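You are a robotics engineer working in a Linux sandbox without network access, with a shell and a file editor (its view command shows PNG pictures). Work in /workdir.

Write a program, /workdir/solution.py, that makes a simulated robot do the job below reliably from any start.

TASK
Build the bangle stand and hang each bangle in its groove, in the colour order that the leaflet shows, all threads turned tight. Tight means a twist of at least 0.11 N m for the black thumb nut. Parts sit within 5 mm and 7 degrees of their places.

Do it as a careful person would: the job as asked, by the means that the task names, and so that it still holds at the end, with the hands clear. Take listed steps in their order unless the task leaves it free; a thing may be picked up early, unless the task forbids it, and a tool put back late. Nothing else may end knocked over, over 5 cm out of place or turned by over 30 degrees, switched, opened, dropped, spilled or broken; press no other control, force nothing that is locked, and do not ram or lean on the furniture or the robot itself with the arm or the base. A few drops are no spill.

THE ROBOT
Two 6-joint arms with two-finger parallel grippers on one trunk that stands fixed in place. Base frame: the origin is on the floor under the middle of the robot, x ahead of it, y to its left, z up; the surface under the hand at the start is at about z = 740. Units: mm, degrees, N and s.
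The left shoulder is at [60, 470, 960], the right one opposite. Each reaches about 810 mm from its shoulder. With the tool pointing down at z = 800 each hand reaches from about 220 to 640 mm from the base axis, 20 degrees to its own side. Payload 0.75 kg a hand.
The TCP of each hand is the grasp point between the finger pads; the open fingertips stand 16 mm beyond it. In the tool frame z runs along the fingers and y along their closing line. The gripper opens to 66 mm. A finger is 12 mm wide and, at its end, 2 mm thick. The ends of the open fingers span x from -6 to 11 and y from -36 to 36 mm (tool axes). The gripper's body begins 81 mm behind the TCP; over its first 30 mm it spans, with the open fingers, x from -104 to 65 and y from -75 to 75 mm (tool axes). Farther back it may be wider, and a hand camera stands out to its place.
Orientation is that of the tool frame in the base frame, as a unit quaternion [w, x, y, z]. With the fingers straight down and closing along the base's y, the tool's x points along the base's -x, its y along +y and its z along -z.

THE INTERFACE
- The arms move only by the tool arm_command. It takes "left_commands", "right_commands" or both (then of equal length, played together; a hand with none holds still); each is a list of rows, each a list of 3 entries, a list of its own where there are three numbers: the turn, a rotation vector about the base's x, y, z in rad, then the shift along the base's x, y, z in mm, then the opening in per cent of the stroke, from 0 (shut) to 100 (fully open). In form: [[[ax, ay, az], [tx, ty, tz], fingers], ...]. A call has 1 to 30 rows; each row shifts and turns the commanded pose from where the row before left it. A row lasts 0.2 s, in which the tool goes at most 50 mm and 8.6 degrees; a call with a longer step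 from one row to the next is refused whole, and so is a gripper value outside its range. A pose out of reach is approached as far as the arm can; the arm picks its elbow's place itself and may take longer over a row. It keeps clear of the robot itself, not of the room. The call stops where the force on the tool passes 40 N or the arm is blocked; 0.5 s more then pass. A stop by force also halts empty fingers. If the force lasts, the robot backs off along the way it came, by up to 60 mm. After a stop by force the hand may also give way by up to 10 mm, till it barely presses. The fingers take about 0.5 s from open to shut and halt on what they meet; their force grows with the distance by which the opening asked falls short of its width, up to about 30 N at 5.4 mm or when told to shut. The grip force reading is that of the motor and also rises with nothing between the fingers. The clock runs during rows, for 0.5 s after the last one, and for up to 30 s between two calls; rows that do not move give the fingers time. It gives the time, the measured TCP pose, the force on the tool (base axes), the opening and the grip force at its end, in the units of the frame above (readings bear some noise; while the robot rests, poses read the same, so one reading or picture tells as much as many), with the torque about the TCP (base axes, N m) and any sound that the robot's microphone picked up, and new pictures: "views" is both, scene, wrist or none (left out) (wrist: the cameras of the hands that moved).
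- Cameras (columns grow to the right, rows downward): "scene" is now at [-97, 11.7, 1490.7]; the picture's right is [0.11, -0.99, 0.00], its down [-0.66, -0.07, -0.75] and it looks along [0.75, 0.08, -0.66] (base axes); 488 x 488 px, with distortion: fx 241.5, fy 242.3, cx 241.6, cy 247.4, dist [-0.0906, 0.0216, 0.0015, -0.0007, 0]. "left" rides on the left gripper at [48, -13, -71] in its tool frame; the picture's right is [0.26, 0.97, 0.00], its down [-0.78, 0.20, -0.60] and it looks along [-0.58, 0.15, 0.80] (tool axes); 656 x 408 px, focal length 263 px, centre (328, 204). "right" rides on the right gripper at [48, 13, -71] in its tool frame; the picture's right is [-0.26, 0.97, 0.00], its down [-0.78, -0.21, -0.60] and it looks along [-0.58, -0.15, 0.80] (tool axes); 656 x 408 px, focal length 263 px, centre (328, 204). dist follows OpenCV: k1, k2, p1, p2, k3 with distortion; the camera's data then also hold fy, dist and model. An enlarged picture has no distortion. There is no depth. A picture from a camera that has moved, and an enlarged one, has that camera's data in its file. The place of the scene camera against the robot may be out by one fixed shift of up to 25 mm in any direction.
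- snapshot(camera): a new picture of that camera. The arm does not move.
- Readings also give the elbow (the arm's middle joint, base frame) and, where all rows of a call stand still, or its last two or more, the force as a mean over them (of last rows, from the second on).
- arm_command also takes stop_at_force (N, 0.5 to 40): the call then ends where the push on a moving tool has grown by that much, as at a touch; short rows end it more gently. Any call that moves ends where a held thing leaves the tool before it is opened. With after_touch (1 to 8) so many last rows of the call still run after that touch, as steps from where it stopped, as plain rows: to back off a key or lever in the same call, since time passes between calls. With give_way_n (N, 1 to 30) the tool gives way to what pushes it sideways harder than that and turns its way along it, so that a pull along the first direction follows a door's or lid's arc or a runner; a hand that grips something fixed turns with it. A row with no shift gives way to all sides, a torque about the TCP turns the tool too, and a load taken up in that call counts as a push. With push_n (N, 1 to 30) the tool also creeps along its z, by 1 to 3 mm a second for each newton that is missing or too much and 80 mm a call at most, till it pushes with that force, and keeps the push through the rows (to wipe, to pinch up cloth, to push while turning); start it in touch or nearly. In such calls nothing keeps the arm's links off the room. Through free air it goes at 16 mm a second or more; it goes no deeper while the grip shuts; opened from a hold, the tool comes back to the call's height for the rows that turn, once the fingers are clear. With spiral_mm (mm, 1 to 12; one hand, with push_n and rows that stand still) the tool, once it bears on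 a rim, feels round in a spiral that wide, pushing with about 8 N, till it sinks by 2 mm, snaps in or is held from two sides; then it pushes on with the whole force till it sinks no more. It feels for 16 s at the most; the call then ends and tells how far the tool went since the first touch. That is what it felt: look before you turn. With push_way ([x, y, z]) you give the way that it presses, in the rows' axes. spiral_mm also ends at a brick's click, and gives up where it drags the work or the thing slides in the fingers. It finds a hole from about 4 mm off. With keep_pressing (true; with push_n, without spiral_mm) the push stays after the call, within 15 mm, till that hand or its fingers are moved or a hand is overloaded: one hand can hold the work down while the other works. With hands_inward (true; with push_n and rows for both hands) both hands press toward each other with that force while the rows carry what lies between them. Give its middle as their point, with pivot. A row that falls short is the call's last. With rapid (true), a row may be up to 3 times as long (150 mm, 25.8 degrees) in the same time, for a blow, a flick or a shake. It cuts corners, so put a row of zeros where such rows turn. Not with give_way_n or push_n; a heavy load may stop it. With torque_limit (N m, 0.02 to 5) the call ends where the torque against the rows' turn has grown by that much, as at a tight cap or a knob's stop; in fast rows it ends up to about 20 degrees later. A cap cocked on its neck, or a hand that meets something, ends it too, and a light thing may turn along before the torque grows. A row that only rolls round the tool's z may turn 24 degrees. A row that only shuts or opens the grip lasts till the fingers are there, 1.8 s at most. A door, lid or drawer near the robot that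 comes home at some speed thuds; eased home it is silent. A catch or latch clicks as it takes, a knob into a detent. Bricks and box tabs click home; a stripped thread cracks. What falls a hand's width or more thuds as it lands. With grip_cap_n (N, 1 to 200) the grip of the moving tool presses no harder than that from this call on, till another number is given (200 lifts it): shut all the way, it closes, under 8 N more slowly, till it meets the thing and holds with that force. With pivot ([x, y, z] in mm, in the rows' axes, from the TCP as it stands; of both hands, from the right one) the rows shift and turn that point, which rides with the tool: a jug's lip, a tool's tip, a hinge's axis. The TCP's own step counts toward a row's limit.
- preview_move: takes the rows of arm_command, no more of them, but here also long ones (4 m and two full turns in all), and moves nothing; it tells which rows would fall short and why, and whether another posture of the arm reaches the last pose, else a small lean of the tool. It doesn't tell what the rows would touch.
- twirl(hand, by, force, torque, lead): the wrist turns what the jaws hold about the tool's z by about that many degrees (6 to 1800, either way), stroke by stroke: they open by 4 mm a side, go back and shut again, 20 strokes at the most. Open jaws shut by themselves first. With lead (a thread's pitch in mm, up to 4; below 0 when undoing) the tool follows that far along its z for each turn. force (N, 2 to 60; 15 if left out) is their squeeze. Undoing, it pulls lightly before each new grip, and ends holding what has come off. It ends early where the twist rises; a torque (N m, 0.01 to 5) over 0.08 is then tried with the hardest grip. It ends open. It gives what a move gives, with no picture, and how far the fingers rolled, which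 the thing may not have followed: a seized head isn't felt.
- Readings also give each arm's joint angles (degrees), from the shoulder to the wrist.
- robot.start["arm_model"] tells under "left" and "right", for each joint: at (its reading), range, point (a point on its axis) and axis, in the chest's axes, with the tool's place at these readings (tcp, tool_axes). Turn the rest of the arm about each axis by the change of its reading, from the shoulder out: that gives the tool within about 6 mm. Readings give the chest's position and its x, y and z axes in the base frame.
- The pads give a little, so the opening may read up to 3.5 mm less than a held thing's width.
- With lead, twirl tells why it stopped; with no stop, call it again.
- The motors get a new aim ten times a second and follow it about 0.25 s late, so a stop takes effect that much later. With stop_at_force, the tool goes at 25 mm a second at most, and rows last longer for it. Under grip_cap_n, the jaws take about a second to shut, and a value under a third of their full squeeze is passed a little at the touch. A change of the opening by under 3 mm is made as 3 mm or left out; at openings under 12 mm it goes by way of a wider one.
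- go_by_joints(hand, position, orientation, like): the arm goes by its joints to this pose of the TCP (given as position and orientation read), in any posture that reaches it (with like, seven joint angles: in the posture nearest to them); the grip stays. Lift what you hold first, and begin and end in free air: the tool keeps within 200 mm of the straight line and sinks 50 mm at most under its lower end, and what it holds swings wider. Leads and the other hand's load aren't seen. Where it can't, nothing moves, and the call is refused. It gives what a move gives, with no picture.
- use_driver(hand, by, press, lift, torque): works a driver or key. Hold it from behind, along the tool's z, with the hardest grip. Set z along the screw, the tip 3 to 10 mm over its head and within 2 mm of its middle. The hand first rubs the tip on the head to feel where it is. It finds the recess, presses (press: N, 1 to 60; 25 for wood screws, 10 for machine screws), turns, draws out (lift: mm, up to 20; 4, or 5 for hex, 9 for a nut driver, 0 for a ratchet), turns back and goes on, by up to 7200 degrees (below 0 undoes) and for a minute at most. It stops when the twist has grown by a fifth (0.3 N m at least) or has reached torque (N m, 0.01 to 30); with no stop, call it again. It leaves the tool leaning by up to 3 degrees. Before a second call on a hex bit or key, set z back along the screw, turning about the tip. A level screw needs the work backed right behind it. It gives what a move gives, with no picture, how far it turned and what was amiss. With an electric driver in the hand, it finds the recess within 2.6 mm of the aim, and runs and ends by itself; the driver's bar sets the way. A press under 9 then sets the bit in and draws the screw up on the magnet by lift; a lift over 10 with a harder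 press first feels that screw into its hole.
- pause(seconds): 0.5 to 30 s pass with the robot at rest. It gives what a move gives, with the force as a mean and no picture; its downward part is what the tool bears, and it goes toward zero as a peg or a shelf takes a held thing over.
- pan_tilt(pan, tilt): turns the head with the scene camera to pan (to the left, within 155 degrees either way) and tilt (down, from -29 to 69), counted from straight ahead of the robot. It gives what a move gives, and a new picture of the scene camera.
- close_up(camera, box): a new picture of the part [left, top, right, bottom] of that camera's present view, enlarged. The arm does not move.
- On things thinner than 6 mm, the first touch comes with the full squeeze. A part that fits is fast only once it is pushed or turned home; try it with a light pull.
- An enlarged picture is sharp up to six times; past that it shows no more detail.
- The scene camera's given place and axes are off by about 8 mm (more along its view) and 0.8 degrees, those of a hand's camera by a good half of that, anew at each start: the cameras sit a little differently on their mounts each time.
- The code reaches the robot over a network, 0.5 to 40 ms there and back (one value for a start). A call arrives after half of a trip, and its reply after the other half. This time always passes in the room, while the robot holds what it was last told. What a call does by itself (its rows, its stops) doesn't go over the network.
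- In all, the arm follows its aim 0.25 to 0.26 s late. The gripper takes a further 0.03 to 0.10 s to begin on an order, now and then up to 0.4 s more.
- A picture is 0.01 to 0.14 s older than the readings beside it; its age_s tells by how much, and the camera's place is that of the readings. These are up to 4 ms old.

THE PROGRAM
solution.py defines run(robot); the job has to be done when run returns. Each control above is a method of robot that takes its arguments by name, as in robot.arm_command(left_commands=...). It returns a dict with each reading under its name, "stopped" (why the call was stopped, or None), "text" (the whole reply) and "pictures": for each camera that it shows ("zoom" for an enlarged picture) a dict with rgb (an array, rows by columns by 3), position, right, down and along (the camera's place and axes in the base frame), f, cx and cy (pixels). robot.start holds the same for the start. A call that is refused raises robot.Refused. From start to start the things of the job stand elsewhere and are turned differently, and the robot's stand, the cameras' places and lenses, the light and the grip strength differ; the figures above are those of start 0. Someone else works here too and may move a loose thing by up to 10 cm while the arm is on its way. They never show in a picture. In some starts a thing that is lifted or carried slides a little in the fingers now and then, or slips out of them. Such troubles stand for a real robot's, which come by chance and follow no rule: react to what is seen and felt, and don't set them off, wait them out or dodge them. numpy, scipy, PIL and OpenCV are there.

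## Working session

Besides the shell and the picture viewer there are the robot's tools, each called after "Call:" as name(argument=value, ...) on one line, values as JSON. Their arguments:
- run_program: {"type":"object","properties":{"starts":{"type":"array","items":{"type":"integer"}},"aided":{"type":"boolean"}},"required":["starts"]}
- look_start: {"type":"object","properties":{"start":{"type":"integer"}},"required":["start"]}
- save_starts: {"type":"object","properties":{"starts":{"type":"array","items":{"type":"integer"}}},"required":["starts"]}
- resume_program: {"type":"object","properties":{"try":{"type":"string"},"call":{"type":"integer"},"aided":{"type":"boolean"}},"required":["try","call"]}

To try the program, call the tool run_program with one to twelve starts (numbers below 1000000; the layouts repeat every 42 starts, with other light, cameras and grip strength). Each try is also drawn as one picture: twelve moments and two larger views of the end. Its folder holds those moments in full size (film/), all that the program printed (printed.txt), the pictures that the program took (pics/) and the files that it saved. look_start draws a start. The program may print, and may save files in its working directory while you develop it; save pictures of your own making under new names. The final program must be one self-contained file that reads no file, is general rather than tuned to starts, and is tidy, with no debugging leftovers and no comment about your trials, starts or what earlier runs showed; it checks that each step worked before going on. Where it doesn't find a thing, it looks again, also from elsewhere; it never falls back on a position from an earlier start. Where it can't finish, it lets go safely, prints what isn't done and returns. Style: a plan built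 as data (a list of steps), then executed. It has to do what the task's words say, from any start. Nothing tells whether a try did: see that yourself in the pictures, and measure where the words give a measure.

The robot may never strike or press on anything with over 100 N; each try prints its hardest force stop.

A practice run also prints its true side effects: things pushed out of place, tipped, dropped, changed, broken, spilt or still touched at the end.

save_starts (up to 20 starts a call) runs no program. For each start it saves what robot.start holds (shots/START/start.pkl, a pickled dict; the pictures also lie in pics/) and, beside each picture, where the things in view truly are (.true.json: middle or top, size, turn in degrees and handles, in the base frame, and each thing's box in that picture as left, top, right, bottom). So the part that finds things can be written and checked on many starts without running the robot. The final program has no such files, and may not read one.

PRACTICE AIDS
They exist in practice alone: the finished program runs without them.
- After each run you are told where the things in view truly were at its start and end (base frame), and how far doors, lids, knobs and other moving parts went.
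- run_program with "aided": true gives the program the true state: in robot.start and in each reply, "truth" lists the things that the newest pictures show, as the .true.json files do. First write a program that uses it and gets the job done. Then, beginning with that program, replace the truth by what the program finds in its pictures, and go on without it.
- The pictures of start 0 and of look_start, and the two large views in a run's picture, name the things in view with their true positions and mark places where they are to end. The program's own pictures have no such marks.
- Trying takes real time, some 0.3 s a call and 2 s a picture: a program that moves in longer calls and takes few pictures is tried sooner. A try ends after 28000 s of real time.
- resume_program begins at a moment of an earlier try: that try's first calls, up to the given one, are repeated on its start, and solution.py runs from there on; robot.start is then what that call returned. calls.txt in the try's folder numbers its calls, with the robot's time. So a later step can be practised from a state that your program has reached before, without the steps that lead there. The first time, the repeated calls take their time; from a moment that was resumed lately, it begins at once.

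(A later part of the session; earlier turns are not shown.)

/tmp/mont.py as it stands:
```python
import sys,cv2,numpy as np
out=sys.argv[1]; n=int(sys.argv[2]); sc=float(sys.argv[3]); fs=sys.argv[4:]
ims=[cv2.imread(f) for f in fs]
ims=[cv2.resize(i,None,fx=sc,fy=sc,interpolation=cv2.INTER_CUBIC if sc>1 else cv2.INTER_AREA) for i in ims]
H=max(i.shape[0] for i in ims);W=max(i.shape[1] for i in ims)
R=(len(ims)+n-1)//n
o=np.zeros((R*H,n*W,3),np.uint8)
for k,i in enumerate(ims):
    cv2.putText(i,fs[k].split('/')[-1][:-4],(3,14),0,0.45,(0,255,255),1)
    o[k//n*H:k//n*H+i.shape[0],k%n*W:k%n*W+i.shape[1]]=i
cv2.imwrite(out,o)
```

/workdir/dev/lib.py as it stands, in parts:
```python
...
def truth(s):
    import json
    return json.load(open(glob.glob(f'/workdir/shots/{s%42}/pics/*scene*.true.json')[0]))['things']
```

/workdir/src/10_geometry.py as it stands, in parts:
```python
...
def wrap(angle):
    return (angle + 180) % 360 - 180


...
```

```bash
cd /workdir; cat src/40_parts.py src/50_robot.py
```

```text
# ------------------------------------------------------------------- parts

TABLE, TRAY_FLOOR, FOOT_TOP, WALL_Y = 740.0, 748.0, 764.0, -610.0
FINGERTIP, PAD_X = 16.0, 2.7


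def hsv(colour):
    return np.moveaxis(cv2.cvtColor(colour.astype(np.float32), cv2.COLOR_RGB2HSV), -1, 0)


def paint(hue, width, least, most=1.01):
    """The test for a colour: its hue within a width, and its saturation within bounds."""
    def material(colour):
        own, saturation, value = hsv(colour)
        return (np.abs(wrap(own - hue)) < width) & (saturation > least) & (saturation < most) & (value > 30)
    return material


def is_black(colour):
    return colour.max(-1) < 80


def is_white(colour):
    return (colour.min(-1) > 100) & (colour.min(-1) > 0.9 * colour.max(-1))


def is_steel(colour):
    return colour[..., 0] - colour[..., 2] < 0.14 * colour.max(-1)


is_wood, is_cream, is_velvet = paint(31, 17, 0.22, 0.68), paint(45, 30, 0.085, 0.24), paint(262, 26, 0.09, 0.32)
BANGLE_PAINT = {"red": paint(1, 11, 0.45), "orange": paint(24, 11, 0.66), "yellow": paint(49, 11, 0.62),
                "green": paint(115, 28, 0.33), "teal": paint(179, 20, 0.33), "blue": paint(224, 18, 0.38),
                "purple": paint(275, 22, 0.35), "pink": paint(333, 15, 0.25), "white": is_white, "black": is_black}


def finger(side, width, reach):
    """The last stretch of a finger, in the tool's frame."""
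    inner = side * width / 2
    return Block((-2.35 - 0.32 * reach, 7.75 + 0.2 * reach, inner + side * 0.083 * reach,
                  inner + side * (1.6 + 0.435 * reach), FINGERTIP - reach),
                 (-2.35, 7.75, inner, inner + side * 1.6, FINGERTIP), reach / 16, open_ends=[0])


@lru_cache(maxsize=None)
def fingers(width):
    roots = [Block((-24, 28, side * (width / 2 + 4), side * (width / 2 + 28), -81),
                   (-18, 25, side * (width / 2 + 3), side * (width / 2 + 22), -24)) for side in (-1, 1)]
    return Shape(Skin([finger(side, width, 56) for side in (-1, 1)] + roots, is_black))


@lru_cache(maxsize=None)
def whole_hand(hand, width):
    """The fingers with their rail, the wrist, the motor and the camera."""
    body = [box(36, 152, -88, -62), box(68, 50, -200, -85, x=-4), box(71, 44, -128, -86, x=-70.5),
            box(51, 28, -86, -60, x=40.5, y=13 * SIDE[hand])]
    return Shape(Skin(fingers(width).solids + body, is_black))


ARM_LINK = Shape(Skin([Tube(32, -20, 300, step=8)], is_black))

# Fixtures. A tray's frame is the middle of its floor, x away from the robot.
TRAY_HALF = np.array([130.5, 110.5])
TRAY = Shape(hull=[box(*2 * TRAY_HALF, -8, 0)])
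POST_HOLDER = Shape(Skin([box(32, 190, 0, 24, x=102)], is_black))
POST_SLOTS = [shift(102, y, 2) for y in (-68, 0, 68)]
RACK = Shape(hull=[box(40, 200, 0, 16, x=x) for x in (11, -81)])
RACK_SLOTS = [shift(x, y, 29) for x in (11, -81) for y in range(-84, 85, 42)]
SIGN_HOLDER = Shape(Skin([box(22, 82, 0, 12, x=102, y=-62)], is_wood, WOOD_HUE))
SIGN_SLOTS = [shift(102, -62, 2)]
LEAFLET = Shape(hull=[Block((0, 150, -220, 220, 0), (76, 78, -220, 220, 297))])

# The foot's frame: the middle of its top face, x from the sign's slot toward the tall post's hole.
HOLE_X = {"short": -64.0, "middling": 16.0, "tall": 96.0}
SLOT_X, HOLE_DEPTH, SLOT_DEPTH = -105.0, 18.0, 10.0
FOOT_HALF = np.array([120.0, 80.0])
FOOT_LIPS = np.vstack([hole_lips([x, 0, -1.2], 16.4) for x in HOLE_X.values()])
FOOT = Shape(Skin([box(*2 * FOOT_HALF, -21, 0, 4.0)], is_wood, WOOD_HUE, lambda eye: FOOT_LIPS))

POST_LENGTH = {"short": 102.0, "middling": 152.0, "tall": 202.0}
TENON, STUD, HUB, THREAD = 30.0, 14.0, 32.0, 6.0
ROLL_HALF = {"long": 105.0, "short": 67.0}
INNER, OUTER = 43.0, 81.0
HUB_LIPS = np.vstack([hole_lips([0, 0, side * 14.8], 10.4, 2.0) for side in (1, -1)])
BANGLE_RADIUS, BANGLE_BORE, GROOVE_RADIUS = 29.75, 25.0, 12.5

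# What there is to know of a kind of part. width is what the gripper reads on it, entry how deep it goes into its
# place, lift how far it has to rise out of its holder; flip turns it into the pose that looks most like its own.
Kind = namedtuple("Kind", "shape grasps symmetries rests entry lift flip", defaults=(None,))

# A grasp: the tool's pose in the part's frame once it is held, and a lean that it may have while taking it.
Grasp = namedtuple("Grasp", "cost pose width opening lean", defaults=(IDENTITY,))


def pinch(point, yaw, tilt, depth):
    """The tool's pose whose fingertips reach this deep past a point."""
    return tool_pose(point, yaw, tilt) @ shift(-PAD_X, 0, depth - FINGERTIP)


def rest(height, period, step, **turns):
    return shift(z=height) @ turned(**turns), np.arange(0, period, step)


def post_kind(length):
    """The frame is the middle of the lower end. Above the shoulder come the tenon and the stud."""
    shoulder = length - STUD - TENON
    shape = Shape(Skin([box(16, 16, 0, shoulder), box(10, 10, shoulder, shoulder + TENON - 1.2, 2.0)], is_wood, WOOD_HUE),
                  Skin([Tube(3, length - STUD, length - 0.8, step=1.0, rims=())], is_steel, -WOOD_HUE))
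    grasps = [Grasp(0, pinch([0, 0, shoulder - 10], 0, tilt, 5), 15.0, 30) for tilt in range(-70, 71, 10)]
    return Kind(shape, grasps, [turned(z=yaw) for yaw in range(0, 360, 90)],
                [rest(0, 90, 15), rest(8, 360, 5, x=90)], HOLE_DEPTH, 40)


def roll_kind(half):
    """The frame is the middle of the hub, y along the roll and z along the hub's hole."""
    bounds = [HUB / 2] + [y + side * 11 for y in (INNER, OUTER) if y < half for side in (-1, 1)] + [half]
    velvet = [Tube(GROOVE_RADIUS if i % 2 else 15, *sorted([side * start, side * end]), axis=1, rims=[side] * (end == half))
              for i, (start, end) in enumerate(zip(bounds, bounds[1:])) for side in (-1, 1)]
    hub = box(HUB, HUB, -HUB / 2, HUB / 2, 2.0)
    shape = Shape(Skin([hub], is_wood, WOOD_HUE, lambda eye: HUB_LIPS[HUB_LIPS[:, 2] * unit(eye)[2] > 6]),
                  Skin(velvet, is_velvet), hull=[hub, Tube(15, -half, half, axis=1)])
    grasps = [Grasp(0, pinch([0, 0, 3], 90, tilt, 6), 31.2, 46) for tilt in range(-50, 51, 5)]
    return Kind(shape, grasps, [turned(y=over, z=yaw) for over in (0, 180) for yaw in (0, 180)],
                [rest(HUB / 2, 180, 5), rest(HUB / 2, 180, 5, y=90)], TENON + STUD, 35)


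def nut_kind():
    """The frame is the middle of the knurled head, z away from the collar."""
    shape = Shape(Skin([Tube(10.8, -5, 5, step=1.5), Tube(7.5, -9, -5, step=1.5)], is_black, DARK_HUE))
    grasps = [Grasp(cost, pinch([0, 0, 0], 0, tilt, 4), 20.4, opening)
              for tilt in range(-60, 61, 6) for cost, opening in ((0, 33), (0.8, 27))]
    return Kind(shape, grasps, [turned(z=yaw) for yaw in range(0, 360, 10)],
                [rest(9, 1, 1), rest(10.8, 360, 15, x=90), rest(5, 1, 1, x=180)], STUD - 2 - THREAD, 45,
                shift(z=-2) @ turned(x=180) @ shift(z=2))


def sign_kind():
    """The frame is the middle of the lower edge, with the print toward -x."""
    grasps = [Grasp((lean / 8) ** 2, pinch([0, 0, 39], yaw, tilt, 5), 3.0, 22,
                    turn_about([0, 0, FINGERTIP - 5], rad(lean) * EX))
              for yaw in (-90, 90) for tilt in range(-45, 46, 15) for lean in range(-24, 25, 4)]
    return Kind(Shape(Skin([box(4, 66, 0, 44, 2.0)], is_cream)), grasps, [IDENTITY],
                [rest(0, 180, 6), rest(2, 180, 6, y=90)], SLOT_DEPTH, 30)


def bangle_kind(material):
    """The frame is the middle of the ring, y along its axis. It is held by its faces, or lying flat by its wall."""
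    wall = (BANGLE_RADIUS + BANGLE_BORE) / 2
    grasps = [Grasp(0, pinch([0, 0, wall], 0, 0, 4.5), 11.2, 26)]
    grasps += [Grasp(2, turned(x=90) @ pinch([0, wall, 2], 0, tilt, 3), 4.0, 18) for tilt in (-50, -40, 40, 50)]
    ring = Tube(BANGLE_RADIUS, -6, 6, BANGLE_BORE, axis=1)
    return Kind(Shape(Skin([ring], material, DARK_HUE if material is is_black else None)), grasps,
                [turned(y=roll) @ turned(z=yaw) for roll in range(0, 360, 8) for yaw in (0, 180)],
                [rest(BANGLE_RADIUS, 180, 10), rest(6, 1, 1, x=90)], 0, 45)


KINDS = {"sign": sign_kind(), "nut": nut_kind(),
         **{f"{size} post": post_kind(length) for size, length in POST_LENGTH.items()},
         **{f"{size} roll": roll_kind(half) for size, half in ROLL_HALF.items()},
         **{f"{colour} bangle": bangle_kind(material) for colour, material in BANGLE_PAINT.items()}}


# --------------------------------------------------------- arms and cameras

STICK = rad([0.27, 0.62, 0.3, 0.15, 0.12, 0.3])      # the lag that it takes to move each joint
SAG = rad([0, -0.18, -0.07, -0.8, -1.2, 0])          # the lag that each N m of gravity adds
STIFFNESS = np.array([43, 280, 230, 50, 42, 10.4])   # N m per rad
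FULL_OPENING, FULL_GRIP = 66.0, 200.0


def limited(info, noise):
    """The information that is left of a measurement once noise of this covariance is added."""
    return info @ np.linalg.inv(np.eye(len(info)) + noise @ info)


def window(camera, pose, points, margin):
    """The box of a camera's plain picture that holds these points, in the picture's own proportions."""
    local = put(inv(pose), points)
    flat = local[:, :2] / np.maximum(local[:, 2:], 1)
    k1, k2 = camera.get("dist", (0, 0))[:2]
    r2 = np.minimum((flat ** 2).sum(1, keepdims=True), 2)
    pixels = camera["f"] * flat * (1 + k1 * r2 + k2 * r2 ** 2) + [camera["cx"], camera["cy"]]
    size = np.array(camera["rgb"].shape[1::-1], float)
    low, high = np.clip(pixels.min(0), 0, size), np.clip(pixels.max(0), 0, size)
    pad = 2 * margin * camera["f"] / max(np.median(local[:, 2]), 30)
    half = size / 2 * np.clip(((high - low + pad) / size).max(), 1 / 6, 1)
    middle = np.clip((low + high) / 2, half, size - half)
    return [float(v) for v in np.clip(np.r_[middle - half, middle + half], 0, np.tile(size, 2))]


class Head:
    """The scene camera. It stays still and fixes the frame in which all places are told."""

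    def __init__(self, robot):
        self.robot, self.camera = robot, robot.start["pictures"]["scene"]
        self.pose, self.white = camera_pose(self.camera), white_point(self.camera["rgb"])

    def look(self, points, margin=25.0):
        reply = self.robot.close_up(camera="scene", box=window(self.camera, self.pose, points, margin))
        return View(reply["pictures"]["zoom"], self.pose, self.white)


class Arm:
    """One arm with its camera. Poses are true ones: the readings, corrected by what the camera has shown.

    Motions are queued by line, follow and jaws, and run by go.
    """

    def __init__(self, robot, hand):
        self.robot, self.hand = robot, hand
        self.error, self.error_cov, self.sights = NO_ERROR.copy(), np.diag(ERROR_SD ** 2), []
        self.camera = robot.start["pictures"][hand]
        self.white = white_point(self.camera["rgb"])
        self.opening, self.squeeze, self.lean, self.rows = FULL_OPENING, FULL_GRIP, np.zeros(6), []
        self.load, self.held = None, None
        self.read(robot.start)
        self.mount = frame((inv(self.reading) @ camera_pose(self.camera))[:3, :3], [47.8, 12.8 * SIDE[hand], -70.7])
        self.command = self.sent = self.aim(self.q, 0)

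    def read(self, reply):
        w, x, y, z = reply[self.hand + "_orientation"]
        self.q = self.end = rad(np.delete(reply[self.hand + "_joint angles"], 2))
        told = frame(Rotation.from_quat([x, y, z, w]).as_matrix(), reply[self.hand + "_position"])
        self.reading = frame(blend(told, links(self.hand, self.q)[-1], 0.5)[:3, :3], told[:3, 3])
        self.width, self.moment = reply[self.hand + "_width"], np.array(reply[self.hand + "_moment"])

    def corrected(self, q, reading):
        return self.links_at(q)[-1] @ inv(links(self.hand, q)[-1]) @ reading

    def links_at(self, q):
        return true_links(self.hand, q, self.error)

    @property
    def pose(self):
        return self.corrected(self.q, self.reading)

    @property
    def shoulder(self):
        return SHOULDER[self.hand] + self.error[6:9]

    def true_mount(self):
        return self.mount @ frame(rot(self.error[19:22]), self.error[22:25])

    def shape(self, width):
        return whole_hand(self.hand, round(width))

    def bodies(self):
        """The hand, forearm and upper arm as (shape, pose) pairs."""
        frames = self.links_at(self.q)
        return [(self.shape(self.width), self.pose), (ARM_LINK, frames[2]), (ARM_LINK, frames[1])]

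    def joints_for(self, pose):
        """The readings at which the tool truly is at this pose; None if it cannot get there."""
        reading = frame(pose[:3, :3], pose[:3, 3] - self.error[6:9] - 25 * unit(pose[:3, 3] - self.shoulder))
        for _ in range(4):
            q = solve_joints(self.hand, reading)
            if q is None:
                return None
            reading = reading @ inv(self.links_at(q)[-1]) @ pose
        return solve_joints(self.hand, reading)

    def slopes(self, q, point):
        """The twist at a point for a unit turn of each joint."""
        axes, origins = joint_axes(self.hand, self.links_at(q))
        return np.c_[axes, np.cross(axes, point - origins)].T

    # The camera

    def look(self, points=None, margin=15.0):
        if points is None:
            picture = self.robot.snapshot(camera=self.hand)["pictures"][self.hand]
        else:
            area = window(self.camera, self.pose @ self.true_mount(), points, margin)
            picture = self.robot.close_up(camera=self.hand, box=area)["pictures"]["zoom"]
        view = View(picture, self.pose @ self.true_mount(), self.white)
        view.cover(fingers(round(self.width)), self.pose, 2.0)
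        return view

    def sight_fingers(self):
        """Learn how the camera sits on the hand from views of the fingertips against a light ground."""
        for opening in (30, FULL_OPENING):
            width = self.jaws(opening).go().width
            view = self.look(put(self.pose, [[3, -width / 2, 12], [3, width / 2, 12]]), 14)
            view.pose, view.blind[:] = self.true_mount(), 0
            tips = Shape(Skin([finger(side, width, 18) for side in (-1, 1)], is_black, DARK_HUE))
            guess = Guess(tips, slide_onto(tips, IDENTITY, view, 90), spread(0.5, 5), view.eye)
            if guess.fit([view], reaches=(8, 4, 2, 1)).share > 0.5:
                self.sights.append((None, None, inv(guess.pose) @ view.pose, limited(guess.info, spread(0.15, 0.15))))
                self.calibrate()

    def camera_slopes(self, q, reading):
        """The camera's pose (in the tool's frame, if q is None) and its twist for a unit of each error."""
        if q is None:
            camera = self.true_mount()
            return camera, np.c_[np.zeros((6, 19)), np.kron(np.eye(2), camera[:3, :3])]
        camera, frames = self.corrected(q, reading) @ self.true_mount(), self.links_at(q)
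        joints = self.slopes(q, camera[:3, 3]).T
        base = np.c_[np.eye(3), np.cross(np.eye(3), camera[:3, 3] - frames[0][:3, 3])]
        slides = [np.r_[0, 0, 0, way] for way in (EX, EY, EZ, frames[1][:3, 2], frames[2][:3, 2], frames[4][:3, 2])]
        sags = joints[1:] * gravity_torque(self.hand, q)[1:, None]
        return camera, np.vstack([joints, slides[:3], base[:2], slides[3:], sags,
                                  np.kron(np.eye(2), camera[:3, :3].T)]).T

    def sight(self, shape, pose, others=()):
        """Learn the arm's errors from a view of a shape whose pose is known. Returns whether it was seen."""
        noise, (_, slopes) = spread(0.06, 0.35), self.camera_slopes(self.q, self.reading)
        prior = slopes @ self.error_cov @ slopes.T + noise
        doubt = self.camera["f"] * np.sqrt(np.trace(prior[:3, :3]) + np.trace(prior[3:, 3:]) / 200 ** 2)
        view = self.look() if doubt > 6 else self.look(put(pose, shape.corners), 20)
        start = slide_onto(shape, pose, view, min(90, 2.5 * doubt)) if doubt > 6 else pose
        guess = Guess(shape, start, 2 * prior, view.eye)
        guess.fit([view], others, (24, 12, 6, 4, 3) if doubt > 6 else (14, 7, 4, 3))
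        if guess.count < 60 or guess.share < 0.45:
            return False
        motion = pose @ inv(guess.pose)
        turn = np.kron(np.eye(2), motion[:3, :3])
        self.sights.append((self.q, self.reading, motion @ view.pose, limited(turn @ guess.info @ turn.T, noise)))
        self.calibrate()
        return True

    def calibrate(self):
        for _ in range(3):
            total, push = np.diag(ERROR_SD ** -2), -self.error / ERROR_SD ** 2
            for q, reading, measured, info in self.sights:
                camera, slopes = self.camera_slopes(q, reading)
                miss = twist(measured @ inv(camera), camera[:3, 3])
                weight = info / max(1.0, np.sqrt(abs(miss @ info @ miss) / 16))
                total, push = total + slopes.T @ weight @ slopes, push + slopes.T @ weight @ miss
            self.error = self.error + np.linalg.solve(total, push)
        self.error_cov = np.linalg.inv(total)

    # Motion

    def aim(self, q, lean):
        """The command that brings the soft joints to rest at q, each pulled the way that lean says."""
        return links(self.hand, q + SAG * gravity_torque(self.hand, q) + STICK * lean)[-1]

    def towards(self, command, rapid=False):
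        """Queue the rows that take the command there."""
        start, (distance, angle) = self.command, apart(self.command, command)
        parts = int(max(distance / 49, angle / 8.5) / (3 if rapid else 1)) + 1
        for part in range(1, parts + 1):
            pose = blend(start, command, part / parts)
            self.rows.append([rotvec(pose @ inv(self.command)).tolist(), (pose - self.command)[:3, 3].tolist(),
                              100 * self.opening / FULL_OPENING])
            self.command = pose
        return self

    def follow(self, path, rapid=False):
        for q in path:
            self.lean = np.clip((q - self.end) / rad(0.12), -1, 1)
            self.end = q
            self.towards(self.aim(q, self.lean), rapid)
        return self

    def line(self, pose, step=20.0):
        """Queue a straight line; where it leaves the arm's reach, the joints turn evenly instead."""
        here = self.links_at(self.end)[-1]
        distance, angle = apart(here, pose)
        count = int(max(distance / step, angle / min(6.5, step / 2))) + 1
        path = [self.joints_for(blend(here, pose, i / count)) for i in range(1, count + 1)]
        if not within_range(path[-1]):
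            self.rows, self.command, self.end = [], self.sent, self.q
            raise Trouble(f"the {self.hand} arm cannot reach {pose[:3, 3].round()}")
        if not all(within_range(q) for q in path) or np.abs(np.diff([self.end] + path, axis=0)).max() > rad(25):
            path = np.linspace(self.end, path[-1], count + 1)[1:]
        return self.follow(path)

    def wait(self):
        return self.towards(self.command)

    def jaws(self, opening):
        self.opening = float(np.clip(opening, 0, FULL_OPENING))
        return self.wait()

    def go(self, free=True, **options):
        """Run the queue. After a move through free air, the joints' lag tells where the command really is."""
        before, rows, self.rows = self.q, self.rows, []
        for start in range(0, len(rows), 30):
            reply = self.robot.arm_command(**{self.hand + "_commands": rows[start:start + 30]}, **options)
            self.read(reply)
            if reply["stopped"]:
                self.command = self.sent = self.reading
                raise Trouble(f"the {self.hand} arm was stopped: {reply['stopped']}")
        aimed = solve_joints(self.hand, self.command)
        if free and aimed is not None:
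            lag = aimed - self.q - SAG * gravity_torque(self.hand, self.q)
            sliding = (np.abs(self.lean) == 1) & (np.abs(self.q - before) > rad(0.15))
            expected = np.where(sliding, STICK * self.lean, np.clip(lag, -STICK, STICK))
            self.command = links(self.hand, aimed - 0.6 * (lag - expected))[-1]
        self.sent, self.lean = self.command, np.zeros(6)
        return self

    def relax(self):
        """Queue the command under which the arm rests where it is."""
        return self.towards(self.aim(self.q, 0))

    def push(self, pose, force, point):
        """Go to a pose, or press toward it with this force at a point."""
        q = self.joints_for(pose)
        if q is not None:
            strain = self.slopes(q, point)[3:].T @ force / 1000 / STIFFNESS
            self.towards(self.aim(q + strain, np.clip((q - self.q) / rad(0.12), -1, 1))).go(free=False)

    def settle(self, pose, point=None, within=0.8, turn_within=0.8, tries=6, weights=(1, 1, 1), free=True):
        """Nudge the sticking joints till a point that rides with the tool is where it is at this pose."""
        local, extra = np.zeros(3) if point is None else put(inv(pose), point), np.zeros(6)
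        scale = np.r_[np.full(3, 1 / rad(turn_within)), 1.5 * np.array(weights) / within]
        for attempt in range(tries + 1):
            here = self.pose
            miss = twist(pose @ inv(here), put(here, local))
            good = norm(miss[3:] * weights) < within and deg(norm(miss[:3])) < turn_within
            if good or attempt == tries:
                return good
            change, before = fewest_joints(self.slopes(self.q, put(here, local)) * scale[:, None], miss * scale), self.q
            self.lean = np.sign(change)
            self.towards(self.aim(self.q + change + extra * (extra * change > 0), self.lean)).go(free)
            extra = (np.abs(self.q - before) < rad(0.05)) * (extra + np.clip(change, -rad(0.12), rad(0.12)))

    def grip(self, force=FULL_GRIP):
        """Shut the jaws, and tell how wide they stay."""
        options = {} if force == self.squeeze else {"grip_cap_n": force}
        self.squeeze = force
        return self.jaws(0).go(free=False, **options).width


def fewest_joints(slopes, miss):
    """The change of the joints that makes up for a miss; each joint that moves adds some scatter of its own."""
    options = []
    for choice in range(1, 64):
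        used, change = (choice >> np.arange(6)) & 1 == 1, np.zeros(6)
        part = slopes[:, used]
        change[used] = np.linalg.solve(part.T @ part + np.eye(used.sum()) / rad(3) ** 2, part.T @ miss)
        options.append((norm(slopes @ change - miss) ** 2 + norm(part * rad(0.1)) ** 2, change))
    return min(options, key=first)[1]
```

```bash
cd /workdir; cat src/60_bench.py; for f in lib data t_survey t_parts rec exp io_; do echo "#### $f"; cat dev/$f.py; done
```

```text
# --------------------------------------------------------------- the bench

PARK = {"left": tool_pose([290, 440, 1060]), "right": tool_pose([290, -430, 1060])}
ON_TABLE = spread([0.02, 0.02, 6], [15, 15, 0.05])


def best_match(score, template, angles):
    """Where and at which angle a template fits a map best: (match, pixel, angle)."""
    middle, best = (template.shape[1] / 2 - 0.5, template.shape[0] / 2 - 0.5), (-np.inf,)
    for angle in angles:
        turned = cv2.warpAffine(template, cv2.getRotationMatrix2D(middle, -angle, 1), template.shape[::-1])
        _, top, _, pixel = cv2.minMaxLoc(cv2.filter2D(score, -1, turned, borderType=cv2.BORDER_CONSTANT))
        best = max(best, (top / np.abs(template).sum(), pixel, angle))
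    return best


def plate_template(half, band, step):
    reach = int((norm(half) + band) / step) + 1
    y, x = np.abs(np.mgrid[-reach:reach + 1, -reach:reach + 1] * step)
    beyond = np.maximum(x - half[0], y - half[1])
    return np.where(beyond < 0, 1.0, np.where(beyond < band, -1.0, 0.0)).astype(np.float32)


class Bench:
    """The robot and what it knows of the things on the table."""

    def __init__(self, robot):
        self.robot, self.head = robot, Head(robot)
        self.left, self.right = Arm(robot, "left"), Arm(robot, "right")
        self.foot, self.placed = None, {}

    def overview(self):
        view = self.head.look(np.array([[x, y, TABLE] for x in (250, 750) for y in (-520, 520)]), 0)
        return view

    def search_foot(self):
        """The foot's rough pose, from a view of the whole table."""
        half, step, middle = np.array([330, 400]), 4.0, np.array([500, 0, FOOT_TOP - 6])
        colour, valid = self.overview().plan(level(middle), half, step)
        score = (np.where(is_wood(colour), 1.0, -1.0) * valid).astype(np.float32)
        match, pixel, angle = best_match(score, plate_template([122, 82], 24, step), range(0, 180, 4))
        if match < 0.4:
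            raise Trouble("the foot is not in sight")
        return level(np.r_[middle[:2] - half + step * np.array(pixel), FOOT_TOP], angle)

    def slot_forward(self, pose, view):
        """Of the two ways round that the foot can lie, the one with the holes where it is dark."""
        spots = [[x, 0, 0] for x in HOLE_X.values()] + [[SLOT_X, y, 0] for y in (-24, 0, 24)]
        options = [pose, pose @ level([0, 0, 0], 180)]
        return min(options, key=lambda p: view.colours(view.project(put(p, spots))).mean())

    def fix_head(self):
        """Find the foot, and correct the head's height and tilt so that it lies level on the table."""
        rough = self.search_foot()
        view = self.head.look(put(rough, FOOT.corners), 30)
        pose = slide_onto(FOOT, rough, view, 30)
        pose = Fit(FOOT, pose, [view], spread([1, 1, 4], 20), reaches=(24, 12, 6)).pose
        fit = Fit(FOOT, self.slot_forward(pose, view), [view], spread([1, 1, 4], 20), reaches=(8, 4, 3, 3))
        if fit.share < 0.7:
            raise Trouble("the foot is not seen clearly")
        upright = turn_about(view.eye, np.cross(fit.pose[:3, 2], EZ))
        correction = shift(z=FOOT_TOP - (upright @ fit.pose)[2, 3]) @ upright
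        self.head.pose = correction @ self.head.pose
        self.foot = level((correction @ fit.pose)[:3, 3], yaw_of((correction @ fit.pose)[:3, 0]))

    def calibration_poses(self, arm):
        """Poses in which the hand camera sees the foot, with the joints as different as may be."""
        toward = yaw_of(self.foot[:3, 3] - arm.shoulder)
        for swing, tilt, height in ((0, 0, 1010), (-65, 12, 960), (-50, -22, 930), (0, 30, 900),
                                    (55, -20, 960), (70, 20, 990), (20, -10, 900)):
            for extra in range(0, 200, 10):
                pose = tool_pose([0, 0, height], toward + swing, tilt)
                eye, sight = put(pose, arm.mount[:3, 3]), pose[:3, :3] @ unit([-0.33, 0, 1])
                pose[:2, 3] = (self.foot[:3, 3] - eye - sight * (FOOT_TOP - eye[2]) / sight[2]
                               - extra * heading(toward))[:2]
                if arm.reaches(frame(None, 15 * heading(toward)) @ pose):
                    yield pose
                    break

    def calibrate(self, arm):
        for pose in self.calibration_poses(arm):
            arm.move(pose)
            if not arm.sights:
                arm.sight_fingers()
            arm.sight(arm.look(), FOOT, self.foot)
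        if len(arm.sights) < 6:
            raise Trouble(f"the {arm.hand} camera does not see the foot")


#### lib
"dev: the library as a module"
import glob
import os
for _f in sorted(glob.glob('/workdir/src/*.py')):
  if os.path.basename(_f)<os.environ.get('UPTO','99'): exec(compile(open(_f).read(),_f,'exec'))
np.set_printoptions(precision=2,suppress=True,linewidth=170)
def draw(view,items=(),fit=None,sc=1,others=()):
    im=cv2.resize(np.clip(view.image,0,255).astype(np.uint8)[...,::-1],None,fx=sc,fy=sc,interpolation=cv2.INTER_CUBIC)
    def dot(u,c):
        u=(u+.5)*sc-.5
        if np.abs(u).max()<5000: cv2.circle(im,(int(round(u[0]*8)),int(round(u[1]*8))),5,c,-1,cv2.LINE_AA,3)
    for shape,pose in items:
        for sk in shape.skins:
            for r in visible_edges(shape,sk,pose,view,others,0): dot(view.project(put(pose,r[:3])),(0,0,255))
        if not shape.skins:
            for p in shape.points: dot(view.project(put(pose,p)),(255,0,0))
    return im
def montage(ims,n,out='/tmp/m.png',sc=1):
    H=max(i.shape[0] for i in ims);W=max(i.shape[1] for i in ims);o=np.zeros(((len(ims)+n-1)//n*H,n*W,3),np.uint8)
    for k,i in enumerate(ims): o[k//n*H:k//n*H+i.shape[0],k%n*W:k%n*W+i.shape[1]]=i
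    cv2.imwrite(out,o if sc==1 else cv2.resize(o,None,fx=sc,fy=sc,interpolation=cv2.INTER_AREA))
def grid(view,pose,half,step,tick=5,gain=1.):
    c,ok=view.plan(pose,half,step);im=np.ascontiguousarray(np.clip(c*ok[...,None]*gain,0,255).astype(np.uint8)[...,::-1])
    ov=im.copy()
    for x in np.arange(-(half[0]//tick)*tick,half[0],tick):
        u=int(round((x+half[0])/step));cv2.line(ov,(u,0),(u,im.shape[0]),(0,255,0) if x else (0,0,255),1)
        if x%(2*tick)==0:cv2.putText(im,'%d'%x,(u+1,10),0,.35,(255,255,255),1)
    for y in np.arange(-(half[1]//tick)*tick,half[1],tick):
        u=int(round((y+half[1])/step));cv2.line(ov,(0,u),(im.shape[1],u),(0,255,0) if y else (0,0,255),1)
        if y%(2*tick)==0:cv2.putText(im,'%d'%y,(0,u-1),0,.35,(255,255,255),1)
    return cv2.addWeighted(im,.75,ov,.25,0)
def tri(*pairs):
    A=np.zeros((3,3));b=np.zeros(3)
    for v,u in pairs:
        d=unit(v.rays(u));P=np.eye(3)-np.outer(d,d);A+=P;b+=P@v.eye
    return np.linalg.solve(A,b)
def truth(s):
    import json
    return json.load(open(glob.glob(f'/workdir/shots/{s%42}/pics/*scene*.true.json')[0]))['things']
#### data
"dev: survey views, with the head's pose aligned to the true foot"
from lib import *
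import pickle,os
def tpose(t):
    return level(t['centre'],t.get('turn',t.get('yaw',0)))
def load(s):
    if os.path.exists(f'/workdir/runs/026_start{s}/survey.pkl'):
        sc,keep,_,white,_=pickle.load(open(f'/workdir/runs/026_start{s}/survey.pkl','rb'));pics=dict(zip(['all','foot','left','right'],keep))
    else:
        L=pickle.load(open(f'/workdir/runs/006_start{s}/log.pkl','rb'));pics={n:p for n,p,_ in L};sc=pics.pop('scene');white=white_point(sc['rgb'])
    pose=camera_pose(sc);V={n:View(p,pose,white) for n,p in pics.items()}
    T=truth(s);f=[t for t in T if 'foot' in t['name']][0]
    F=level([*f['centre'][:2],FOOT_TOP],f['yaw']+90);v=V['foot']
    p=slide_onto(FOOT,F,v,60);p=Guess(FOOT,p,spread([1,1,4],20)).fit([v],reaches=(24,12,6)).pose;fit=Guess(FOOT,p,spread([1,1,4],20)).fit([v],reaches=(8,4,3,3))
    for v in V.values(): v.pose=F@inv(fit.pose)@pose
    return V,T,F
SETS=[42,43,44,45,4,7,10,14,17,18,21,24,29,36]
#### t_survey
from data import *
import time,sys
ims=[];ims2=[];ims3=[]
def darker(colour):
    light=colour.min(-1)
    return light<0.6*np.percentile(light,80)
def step_up(g): return np.log((np.roll(g,-2,1)+10)/(np.roll(g,2,1)+10))*(np.roll(g,-3,1)>0.6*np.percentile(g,80))
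def ridge(g): return 1-g/np.maximum(np.minimum(np.roll(g,2,1),np.roll(g,-2,1)),30)
for s in SETS:
    V,T,F=load(s);v=V['all'];out=[];items=[];tr=[]
    t0=time.time()
    for side,name,off in((1,'tall post',-102),(-1,'red bangle',-11)):
        w=V['left' if side>0 else 'right']
        sc,P=find_rectangle(v,darker,TRAY_HALF,200,25,shift(470,side*300,TRAY_FLOOR),(150,110),4.0,range(-24,25,6))
        sc,P=find_rectangle(w,is_wood,TRAY_HALF,6,6,level(P[:3,3]),60,2.0,range(-24,25,2))
        sc2,P2=find_rectangle(w,is_wood,TRAY_HALF,5,5,P,6,1.5,np.arange(-1.5,2,.5))
        t=[t for t in T if t['name']==name][0];R=level(t['centre'],t['yaw']+90)@shift(off)
        out+=[(inv(R)@P2)[:2,3].round(),round(yaw_of((inv(R)@P2)[:3,0]),1),round(sc2,2),'|']
        items.append((TRAY,P2));tr.append(P2)
    l,L=find_line(v,shift(P2[0,3]+240,P2[1,3]+40,TABLE),(110,150),np.arange(-12,26,1),ridge)
    c,ok=v.plan(L@turned(y=-75)@shift(x=140),(110,400),4.0)
    busy=(np.clip(np.abs(np.diff(c.mean(-1),axis=1)),0,8)*ok[:,1:]).mean(1)
    L=L@shift(y=4*np.convolve(busy,np.ones(100),'same').argmax()-400)
    print(s,*out,round(time.time()-t0,2))
    ims.append(draw(v,items+[(LEAFLET,L)])[40:400])
    pickle.dump((tr,L),open(f'/tmp/tr{s}.pkl','wb'))
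montage(ims[:12],4,sc=.75)
#### t_parts
from data import *
import time,sys
L=[];R=[]
for s in SETS:
    V,T,F=load(s);tr,leaf=pickle.load(open(f'/tmp/tr{s}.pkl','rb'));t0=time.time()
    known=[(FOOT,F),(POST_HOLDER,tr[0])];out=[]
    for names,v,P in((['tall post','middling post','short post','long roll','long roll','short roll'],V['left'],tr[0]),([c+' bangle' for c in BANGLE_PAINT]+['sign']+['nut']*3,V['right'],tr[1])):
        for n in names:
            k=KINDS[n];c=P[:3,3].copy();reach=190;rests=k.rests[:1];sh=k.shape
            if 'post' in n: c=put(P,[102,0,2]);reach=90
            if 'bangle' in n: reach=130
            if n=='nut': rests=k.rests[:2];c[2]=744
            if n=='sign': c=put(P,[102,-62,2]);reach=30
            best=None;alt=[]
            for like,p in search(v,sh,rests,c,reach,known):
                g=Guess(sh,p,spread([3,3,5],[4,4,2.5])).fit([v],known,(6,3,2))
                alt.append((like+g.share,like,g))
            if not alt: out.append(n+' NONE');continue
            alt.sort(key=first,reverse=True);_,like,g=alt[0]
            tt=[t for t in T if t['name'].replace('velvet ','').replace('price ','')==n]
            cen=put(g.pose,sh.middle)
            e=min((cen-t['centre'] for t in tt),key=norm).round().astype(int) if tt else (cen.round().astype(int),round(angle_between(g.pose[:3,2],EZ)))
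            out.append(f"{n[:7]} {like:.2f}/{g.share:.2f}({alt[1][0] if len(alt)>1 else 0:.1f}) {e}")
            known.append((sh,g.pose))
    print(s,round(time.time()-t0,1),'; '.join(out))
    L.append(draw(V['left'],known));R.append(draw(V['right'],known))
montage(L[:12],4,'/tmp/l.png',.8);montage(R[:12],4,'/tmp/r.png',.9)
#### rec
import pickle,numpy as np,io
def statics():
    import lib
    out={}
    def walk(n,o,d):
        if type(o).__name__ in('Shape','Kind'):
            out[n]=o
            if type(o).__name__=='Kind': walk(n+'.shape',o.shape,d)
        elif isinstance(o,dict) and d<2:
            for k,v in o.items(): walk(f'{n}[{k}]',v,d+1)
    for n,o in vars(lib).items():
        if n.isupper(): walk(n,o,0)
    return out
class Rec:
    "logs every call"
    def __init__(s,robot):
        s._r=robot;s.log=[('start',{},s._strip(robot.start))];s.start=robot.start;s.Refused=robot.Refused;s.base=0
    def _strip(s,r):
        o={k:v for k,v in r.items() if k!='pictures'}
        o['pictures']={c:{k:v for k,v in p.items() if k!='rgb'} for c,p in r.get('pictures',{}).items()}
        return o
    def __getattr__(s,n):
        f=getattr(s._r,n)
        def g(**k):
            r=f(**k);s.log.append((n,k,s._strip(r)));return r
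        return g
    def save(s): pickle.dump(s.log,open('log.pkl','wb'))
    def calls(s): return s.base+len(s.log)-1
    def mark(s,name,obj):
        names={id(o):n for n,o in statics().items()}
        class P(pickle.Pickler):
            def persistent_id(_,o): return 'robot' if o is s else names.get(id(o))
        P(open(f'mark_{name}.pkl','wb')).dump((s.calls(),obj));print('mark',name,'call',s.calls())
    def load(s,path):
        class U(pickle.Unpickler):
            def persistent_load(_,i): return s if i=='robot' else statics()[i]
        s.base,obj=U(open('/workdir/runs/'+path,'rb')).load();return obj
#### exp
import sys,pickle; sys.path.insert(0,'/workdir/dev')
from lib import *
from rec import Rec
def runner(main):
    def run(robot):
        rb=Rec(robot)
        try: main(rb)
        finally: rb.save()
    return run
def save(n,v,items=(),fit=None): cv2.imwrite(n+'.png',draw(v,items,fit))
def show(t,T): print(t,T[:3,3],deg(rotvec(T)))
def extra(a): 
    t=a.reply['text'];return ' | '.join(l for l in t.split('\n') if not l.startswith(('t:','left_','right_','chest','head','left joints','right joints')))[:400]
def watch(b,a,n,sh,held,goal,others=(),use=(0,1,2),prior=None):
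    o=b.right if a is b.left else b.left
    P=a.pose@held;pts=put(P,sh.corners);vs=[]
    if 0 in use: vs.append(a.look(pts,10))
    if 1 in use: vs.append(o.look(pts,25));vs[-1].cover(gripper(a.width),a.pose,1.5)
    if 2 in use: vs.append(b.head.look(pts));vs[-1].cover(gripper(a.width),a.pose,1.5)
    f=Fit(sh,P,vs,spread(2,2) if prior is None else prior,others=others);cv2.imwrite(n+'.png',np.hstack([draw(v,[(sh,f.pose)],f)[:408] for v in vs]))
    show(n+' in hand change',inv(P)@f.pose);show('   rel goal',inv(goal)@f.pose);print('   ',f.share,f.count)
    pickle.dump((vs,P,a.pose,goal),open(n+'.pkl','wb'));return inv(a.pose)@f.pose
def resync(rb,b):
    for a in(b.left,b.right): a.read(rb.start);a.jump(a.pose)
def pick(a,T,opening,force=200,back=40):
    a.grip(opening);a.move(T@shift(z=-back),T@shift(z=-10));a.settle(T@shift(z=-10),within=1.2,turn_within=1.5);a.move(T,step=5);a.settle(T,within=1.5,turn_within=1.5,tries=3);show('miss',inv(T)@a.pose)
    print('width',a.grip(0,force),a.reply[a.hand+'_gripper_force'])
#### io_
import json,pickle,glob,os,numpy as np,cv2
def loadpic(f):
    p=json.load(open(f[:-4]+'.json'))
    p={k:(np.array(v) if isinstance(v,list) else v) for k,v in p.items()}
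    p['rgb']=cv2.imread(f)[...,::-1].copy();p['file']=f
    return p
def loadrun(d):
    L=pickle.load(open(d+'/log.pkl','rb'))
    files=sorted(glob.glob(d+'/pics/*.png'),key=lambda f:int(os.path.basename(f).split('_')[0]))
    by={}
    for f in files: by.setdefault(f[:-4].split('_')[-1],[]).append(f)
    for n,k,r in L:
        for c,p in r['pictures'].items():
            if by.get(c): p['file']=by[c].pop(0)
    return L
def rgb(p):
    if 'rgb' not in p: p['rgb']=cv2.imread(p['file'])[...,::-1].copy()
    return p
```

View /workdir/start0/pics/000_scene.png

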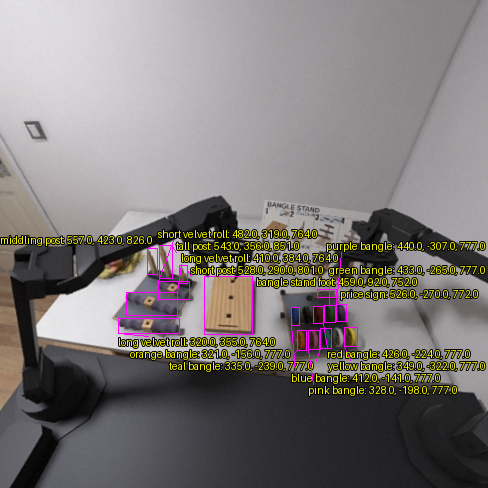

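```bash
cd /workdir/dev; cat > /tmp/a.py <<'E'
import sys;sys.path.insert(0,'/workdir/dev')
import os;os.environ['UPTO']='55'
from lib import *
T=truth(0)
for t in T: print({k:v for k,v in t.items() if k!='box'})
for s in range(42):
    T=truth(s);f=[t for t in T if 'foot' in t['name']][0]
    g=lambda n:[ (np.round(t['centre'][:2]).astype(int).tolist(),round(t['yaw'])) for t in T if t['name']==n]
    print(s,'F',np.round(f['centre'][:2]),round(wrap(f['yaw']+90)),'tp',g('tall post'),'red',g('red bangle'),len(T))
E
python /tmp/a.py; ls /workdir/runs | tr '\n' ' '
```

```text
{'name': 'bangle stand foot', 'centre': [459.0, 92.0, 752.0], 'size': [160.0, 240.0, 24.0], 'yaw': -87.0, 'tilt': 0, 'foot_top_z': [740.0, 764.0]}
{'name': 'price sign', 'centre': [526.0, -270.0, 772.0], 'size': [66.0, 4.0, 44.0], 'yaw': -80.0, 'tilt': 0, 'foot_top_z': [750.0, 794.0]}
{'name': 'short post', 'centre': [528.0, 290.0, 801.0], 'size': [16.0, 16.0, 102.0], 'yaw': -102.0, 'tilt': 0, 'foot_top_z': [750.0, 852.0]}
{'name': 'long velvet roll', 'centre': [320.0, 355.0, 764.0], 'size': [210.0, 32.0, 32.0], 'yaw': 91.0, 'tilt': 0, 'foot_top_z': [748.0, 780.0]}
{'name': 'red bangle', 'centre': [426.0, -224.0, 777.0], 'size': [12.0, 59.0, 59.0], 'yaw': -80.0, 'tilt': 3, 'foot_top_z': [747.0, 808.0]}
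{'name': 'orange bangle', 'centre': [321.0, -156.0, 777.0], 'size': [12.0, 59.0, 59.0], 'yaw': -80.0, 'tilt': 3, 'foot_top_z': [747.0, 808.0]}
{'name': 'yellow bangle', 'centre': [349.0, -322.0, 777.0], 'size': [12.0, 59.0, 59.0], 'yaw': -80.0, 'tilt': 3, 'foot_top_z': [747.0, 808.0]}
{'name': 'green bangle', 'centre': [433.0, -265.0, 777.0], 'size': [12.0, 59.0, 59.0], 'yaw': -80.0, 'tilt': 3, 'foot_top_z': [747.0, 808.0]}
{'name': 'middling post', 'centre': [557.0, 423.0, 826.0], 'size': [16.0, 16.0, 152.0], 'yaw': -102.0, 'tilt': 0, 'foot_top_z': [750.0, 902.0]}
{'name': 'long velvet roll', 'centre': [410.0, 384.0, 764.0], 'size': [210.0, 32.0, 32.0], 'yaw': -102.0, 'tilt': 0, 'foot_top_z': [748.0, 780.0]}
{'name': 'teal bangle', 'centre': [335.0, -239.0, 777.0], 'size': [12.0, 59.0, 59.0], 'yaw': -80.0, 'tilt': 3, 'foot_top_z': [747.0, 808.0]}
{'name': 'blue bangle', 'centre': [412.0, -141.0, 777.0], 'size': [12.0, 59.0, 59.0], 'yaw': -80.0, 'tilt': 3, 'foot_top_z': [747.0, 808.0]}
{'name': 'purple bangle', 'centre': [440.0, -307.0, 777.0], 'size': [12.0, 59.0, 59.0], 'yaw': -80.0, 'tilt': 3, 'foot_top_z': [747.0, 808.0]}
{'name': 'pink bangle', 'centre': [328.0, -198.0, 777.0], 'size': [12.0, 59.0, 59.0], 'yaw': -80.0, 'tilt': 3, 'foot_top_z': [747.0, 808.0]}
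{'name': 'tall post', 'centre': [543.0, 356.0, 851.0], 'size': [16.0, 16.0, 202.0], 'yaw': -102.0, 'tilt': 0, 'foot_top_z': [750.0, 952.0]}
{'name': 'short velvet roll', 'centre': [482.0, 319.0, 764.0], 'size': [134.0, 32.0, 32.0], 'yaw': -108.0, 'tilt': 0, 'foot_top_z': [748.0, 780.0]}
0 F [459.  92.] 3 tp [([543, 356], -102)] red [([426, -224], -80)] 16
1 F [481.  93.] 9 tp [([549, 331], -97)] red [([453, -265], -90)] 16
2 F [474. -80.] -98 tp [([545, 215], -90)] red [([465, -378], -89)] 16
3 F [496. 130.] -175 tp [([608, 369], -98)] red [([494, -228], -92)] 16
4 F [499.  81.] 165 tp [([579, 353], -106)] red [([492, -223], -88)] 16
5 F [446.  51.] -156 tp [([538, 310], -90)] red [([457, -237], -95)] 16
6 F [598. -60.] 2 tp [([682, 270], -89)] red [([603, -315], -90)] 16
7 F [595.  85.] -106 tp [([622, 373], -97)] red [([537, -219], -81)] 16
8 F [472.  62.] 5 tp [([548, 366], -93)] red [([469, -204], -88)] 16
9 F [504.   9.] 2 tp [([613, 312], -100)] red [([504, -283], -92)] 16
10 F [506. -86.] 116 tp [([603, 204], -90)] red [([502, -356], -90)] 16
11 F [560. -19.] -12 tp [([648, 314], -98)] red [([566, -257], -93)] 16
12 F [550.  16.] 175 tp [([644, 371], -87)] red [([553, -215], -90)] 16
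13 F [466.  51.] 176 tp [([552, 308], -96)] red [([453, -265], -90)] 16
14 F [553. -17.] 82 tp [([631, 269], -92)] red [([522, -286], -92)] 16
15 F [551. -56.] 20 tp [([622, 259], -87)] red [([575, -315], -93)] 16
16 F [428.  78.] 106 tp [([520, 364], -91)] red [([403, -215], -90)] 16
17 F [529.  38.] -68 tp [([626, 317], -97)] red [([502, -284], -81)] 16
18 F [395. -77.] 134 tp [([508, 202], -95)] red [([407, -357], -89)] 16
19 F [516. 137.] 4 tp [([546, 363], -88)] red [([453, -195], -86)] 16
20 F [516.  45.] 4 tp [([589, 263], -93)] red [([504, -315], -90)] 16
21 F [510.  16.] -174 tp [([605, 382], -79)] red [([491, -218], -95)] 16
22 F [552. -26.] 172 tp [([652, 312], -84)] red [([551, -252], -89)] 16
23 F [489.   9.] 99 tp [([553, 277], -91)] red [([452, -333], -83)] 16
24 F [522. -47.] -6 tp [([595, 265], -90)] red [([493, -326], -89)] 16
25 F [446. -63.] -19 tp [([545, 264], -86)] red [([453, -315], -90)] 16
26 F [496.  16.] -163 tp [([594, 332], -97)] red [([503, -265], -90)] 16
27 F [545. -28.] -21 tp [([669, 265], -88)] red [([544, -304], -87)] 16
28 F [418. -20.] 13 tp [([499, 305], -102)] red [([389, -269], -95)] 16
29 F [570.  82.] -2 tp [([632, 313], -88)] red [([563, -279], -85)] 16
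30 F [479.  28.] 112 tp [([524, 322], -84)] red [([423, -277], -85)] 16
31 F [548.  73.] -5 tp [([660, 366], -93)] red [([548, -230], -89)] 16
32 F [398.  61.] 85 tp [([506, 319], -100)] red [([404, -265], -90)] 16
33 F [522.  28.] -5 tp [([586, 325], -87)] red [([489, -272], -94)] 16
34 F [496.  51.] 9 tp [([617, 331], -96)] red [([499, -282], -87)] 16
35 F [558.  53.] 11 tp [([642, 378], -98)] red [([549, -210], -89)] 16
36 F [ 552. -110.] -12 tp [([630, 196], -103)] red [([538, -361], -83)] 16
37 F [456.  76.] 82 tp [([550, 380], -94)] red [([458, -235], -84)] 16
38 F [534. -45.] 0 tp [([596, 259], -88)] red [([476, -320], -93)] 16
39 F [478. 118.] -8 tp [([576, 376], -98)] red [([409, -232], -82)] 16
40 F [467.  81.] -180 tp [([544, 364], -93)] red [([454, -204], -83)] 16
41 F [464.  86.] -96 tp [([558, 346], -103)] red [([434, -193], -93)] 16
004_start0 005_start6 006_start1 006_start10 006_start14 006_start17 006_start18 006_start2 006_start21 006_start24 006_start29 006_start36 006_start4 006_start7 007_start0 008_start0 008_start9 009_start0 010_start0 011_start0 012_start0 013_start0 014_start0 015_start0 016_start0 017_start0 018_start0 019_start0 020_start0 021_start0 022_start0 023_start0 024_start0 024_start1 024_start2 024_start4 025_start0 026_start42 026_start43 026_start44 026_start45 027_start0 
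```

```bash
cd /workdir; ls runs/026_start44 runs/026_start44/pics; tail -c 2500 runs/026_start44/printed.txt; cat solution.py | head -60
```

```text
runs/026_start44:
calls.txt
film
film.png
log.pkl
pics
printed.txt
solution.py
survey.pkl

runs/026_start44/pics:
000_left.json
000_left.png
000_right.json
000_right.png
000_scene.json
000_scene.png
003_zoom.json
003_zoom.png
004_zoom.json
004_zoom.png
005_zoom.json
005_zoom.png
006_zoom.json
006_zoom.png
007_scene.json
007_scene.png
import sys,time,os; sys.path.insert(0,'/workdir/dev')
from exp import *
def main(rb):
    b=Bench(rb);R=b.right;b.left.jump(PARK['left'])
    p=np.array([300,60,1080.]);e=unit(b.head.pose[:3,3]-(p-[0,100,0]));z=unit(EY-e*(e@EY));out=[]
    for name,M in(('y',np.c_[np.cross(e,z),e,z]),('-y',np.c_[np.cross(-e,z),-e,z]),('x',np.c_[e,np.cross(z,e),z])):
        x,y,zz,w=Rotation.from_matrix(M).as_quat()
        try: R.read(rb.go_by_joints(hand='right',position=p.tolist(),orientation=[w,x,y,zz]))
        except Exception as ex: print(ex);continue
        v=b.head.look(put(R.reading,[[0,0,20],[0,0,-260],[120,0,-100],[-120,0,-100],[0,120,-100],[0,-120,-100]]),5);out.append((name,v,R.reading))
    pickle.dump(out,open('hand.pkl','wb'))
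run=runner(main)
```

```bash
cd /workdir; python /tmp/mont.py /tmp/m.png 3 1.0 runs/026_start44/pics/003_zoom.png runs/026_start44/pics/005_zoom.png runs/026_start44/pics/006_zoom.png runs/026_start42/pics/003_zoom.png runs/026_start42/pics/005_zoom.png runs/026_start42/pics/006_zoom.png; cat runs/027_start0/solution.py | head -5; ls old old/src_v1; cat dev/t_plan.py
```

```text
import sys,time,os; sys.path.insert(0,'/workdir/dev')
from exp import *
def main(rb):
    b=Bench(rb);R=b.right;b.left.jump(PARK['left'])
    p=np.array([300,60,1080.]);e=unit(b.head.pose[:3,3]-(p-[0,100,0]));z=unit(EY-e*(e@EY));out=[]
old:
lib_v1.py
src_v1

old/src_v1:
10_geometry.py
20_kinematics.py
30_vision.py
40_parts.py
50_robot.py
60_bench.py
from data import *
ims=[]
for s in SETS[:12]:
    V,T,F=load(s);v=V['all']
    c,ok=v.plan(level([520,0,TABLE]),(380,640),3.0)
    im=np.clip(c*ok[...,None],0,255).astype(np.uint8)[::-1,::-1,::-1].transpose(1,0,2)
    ims.append(np.ascontiguousarray(im))
montage(ims,3)
```

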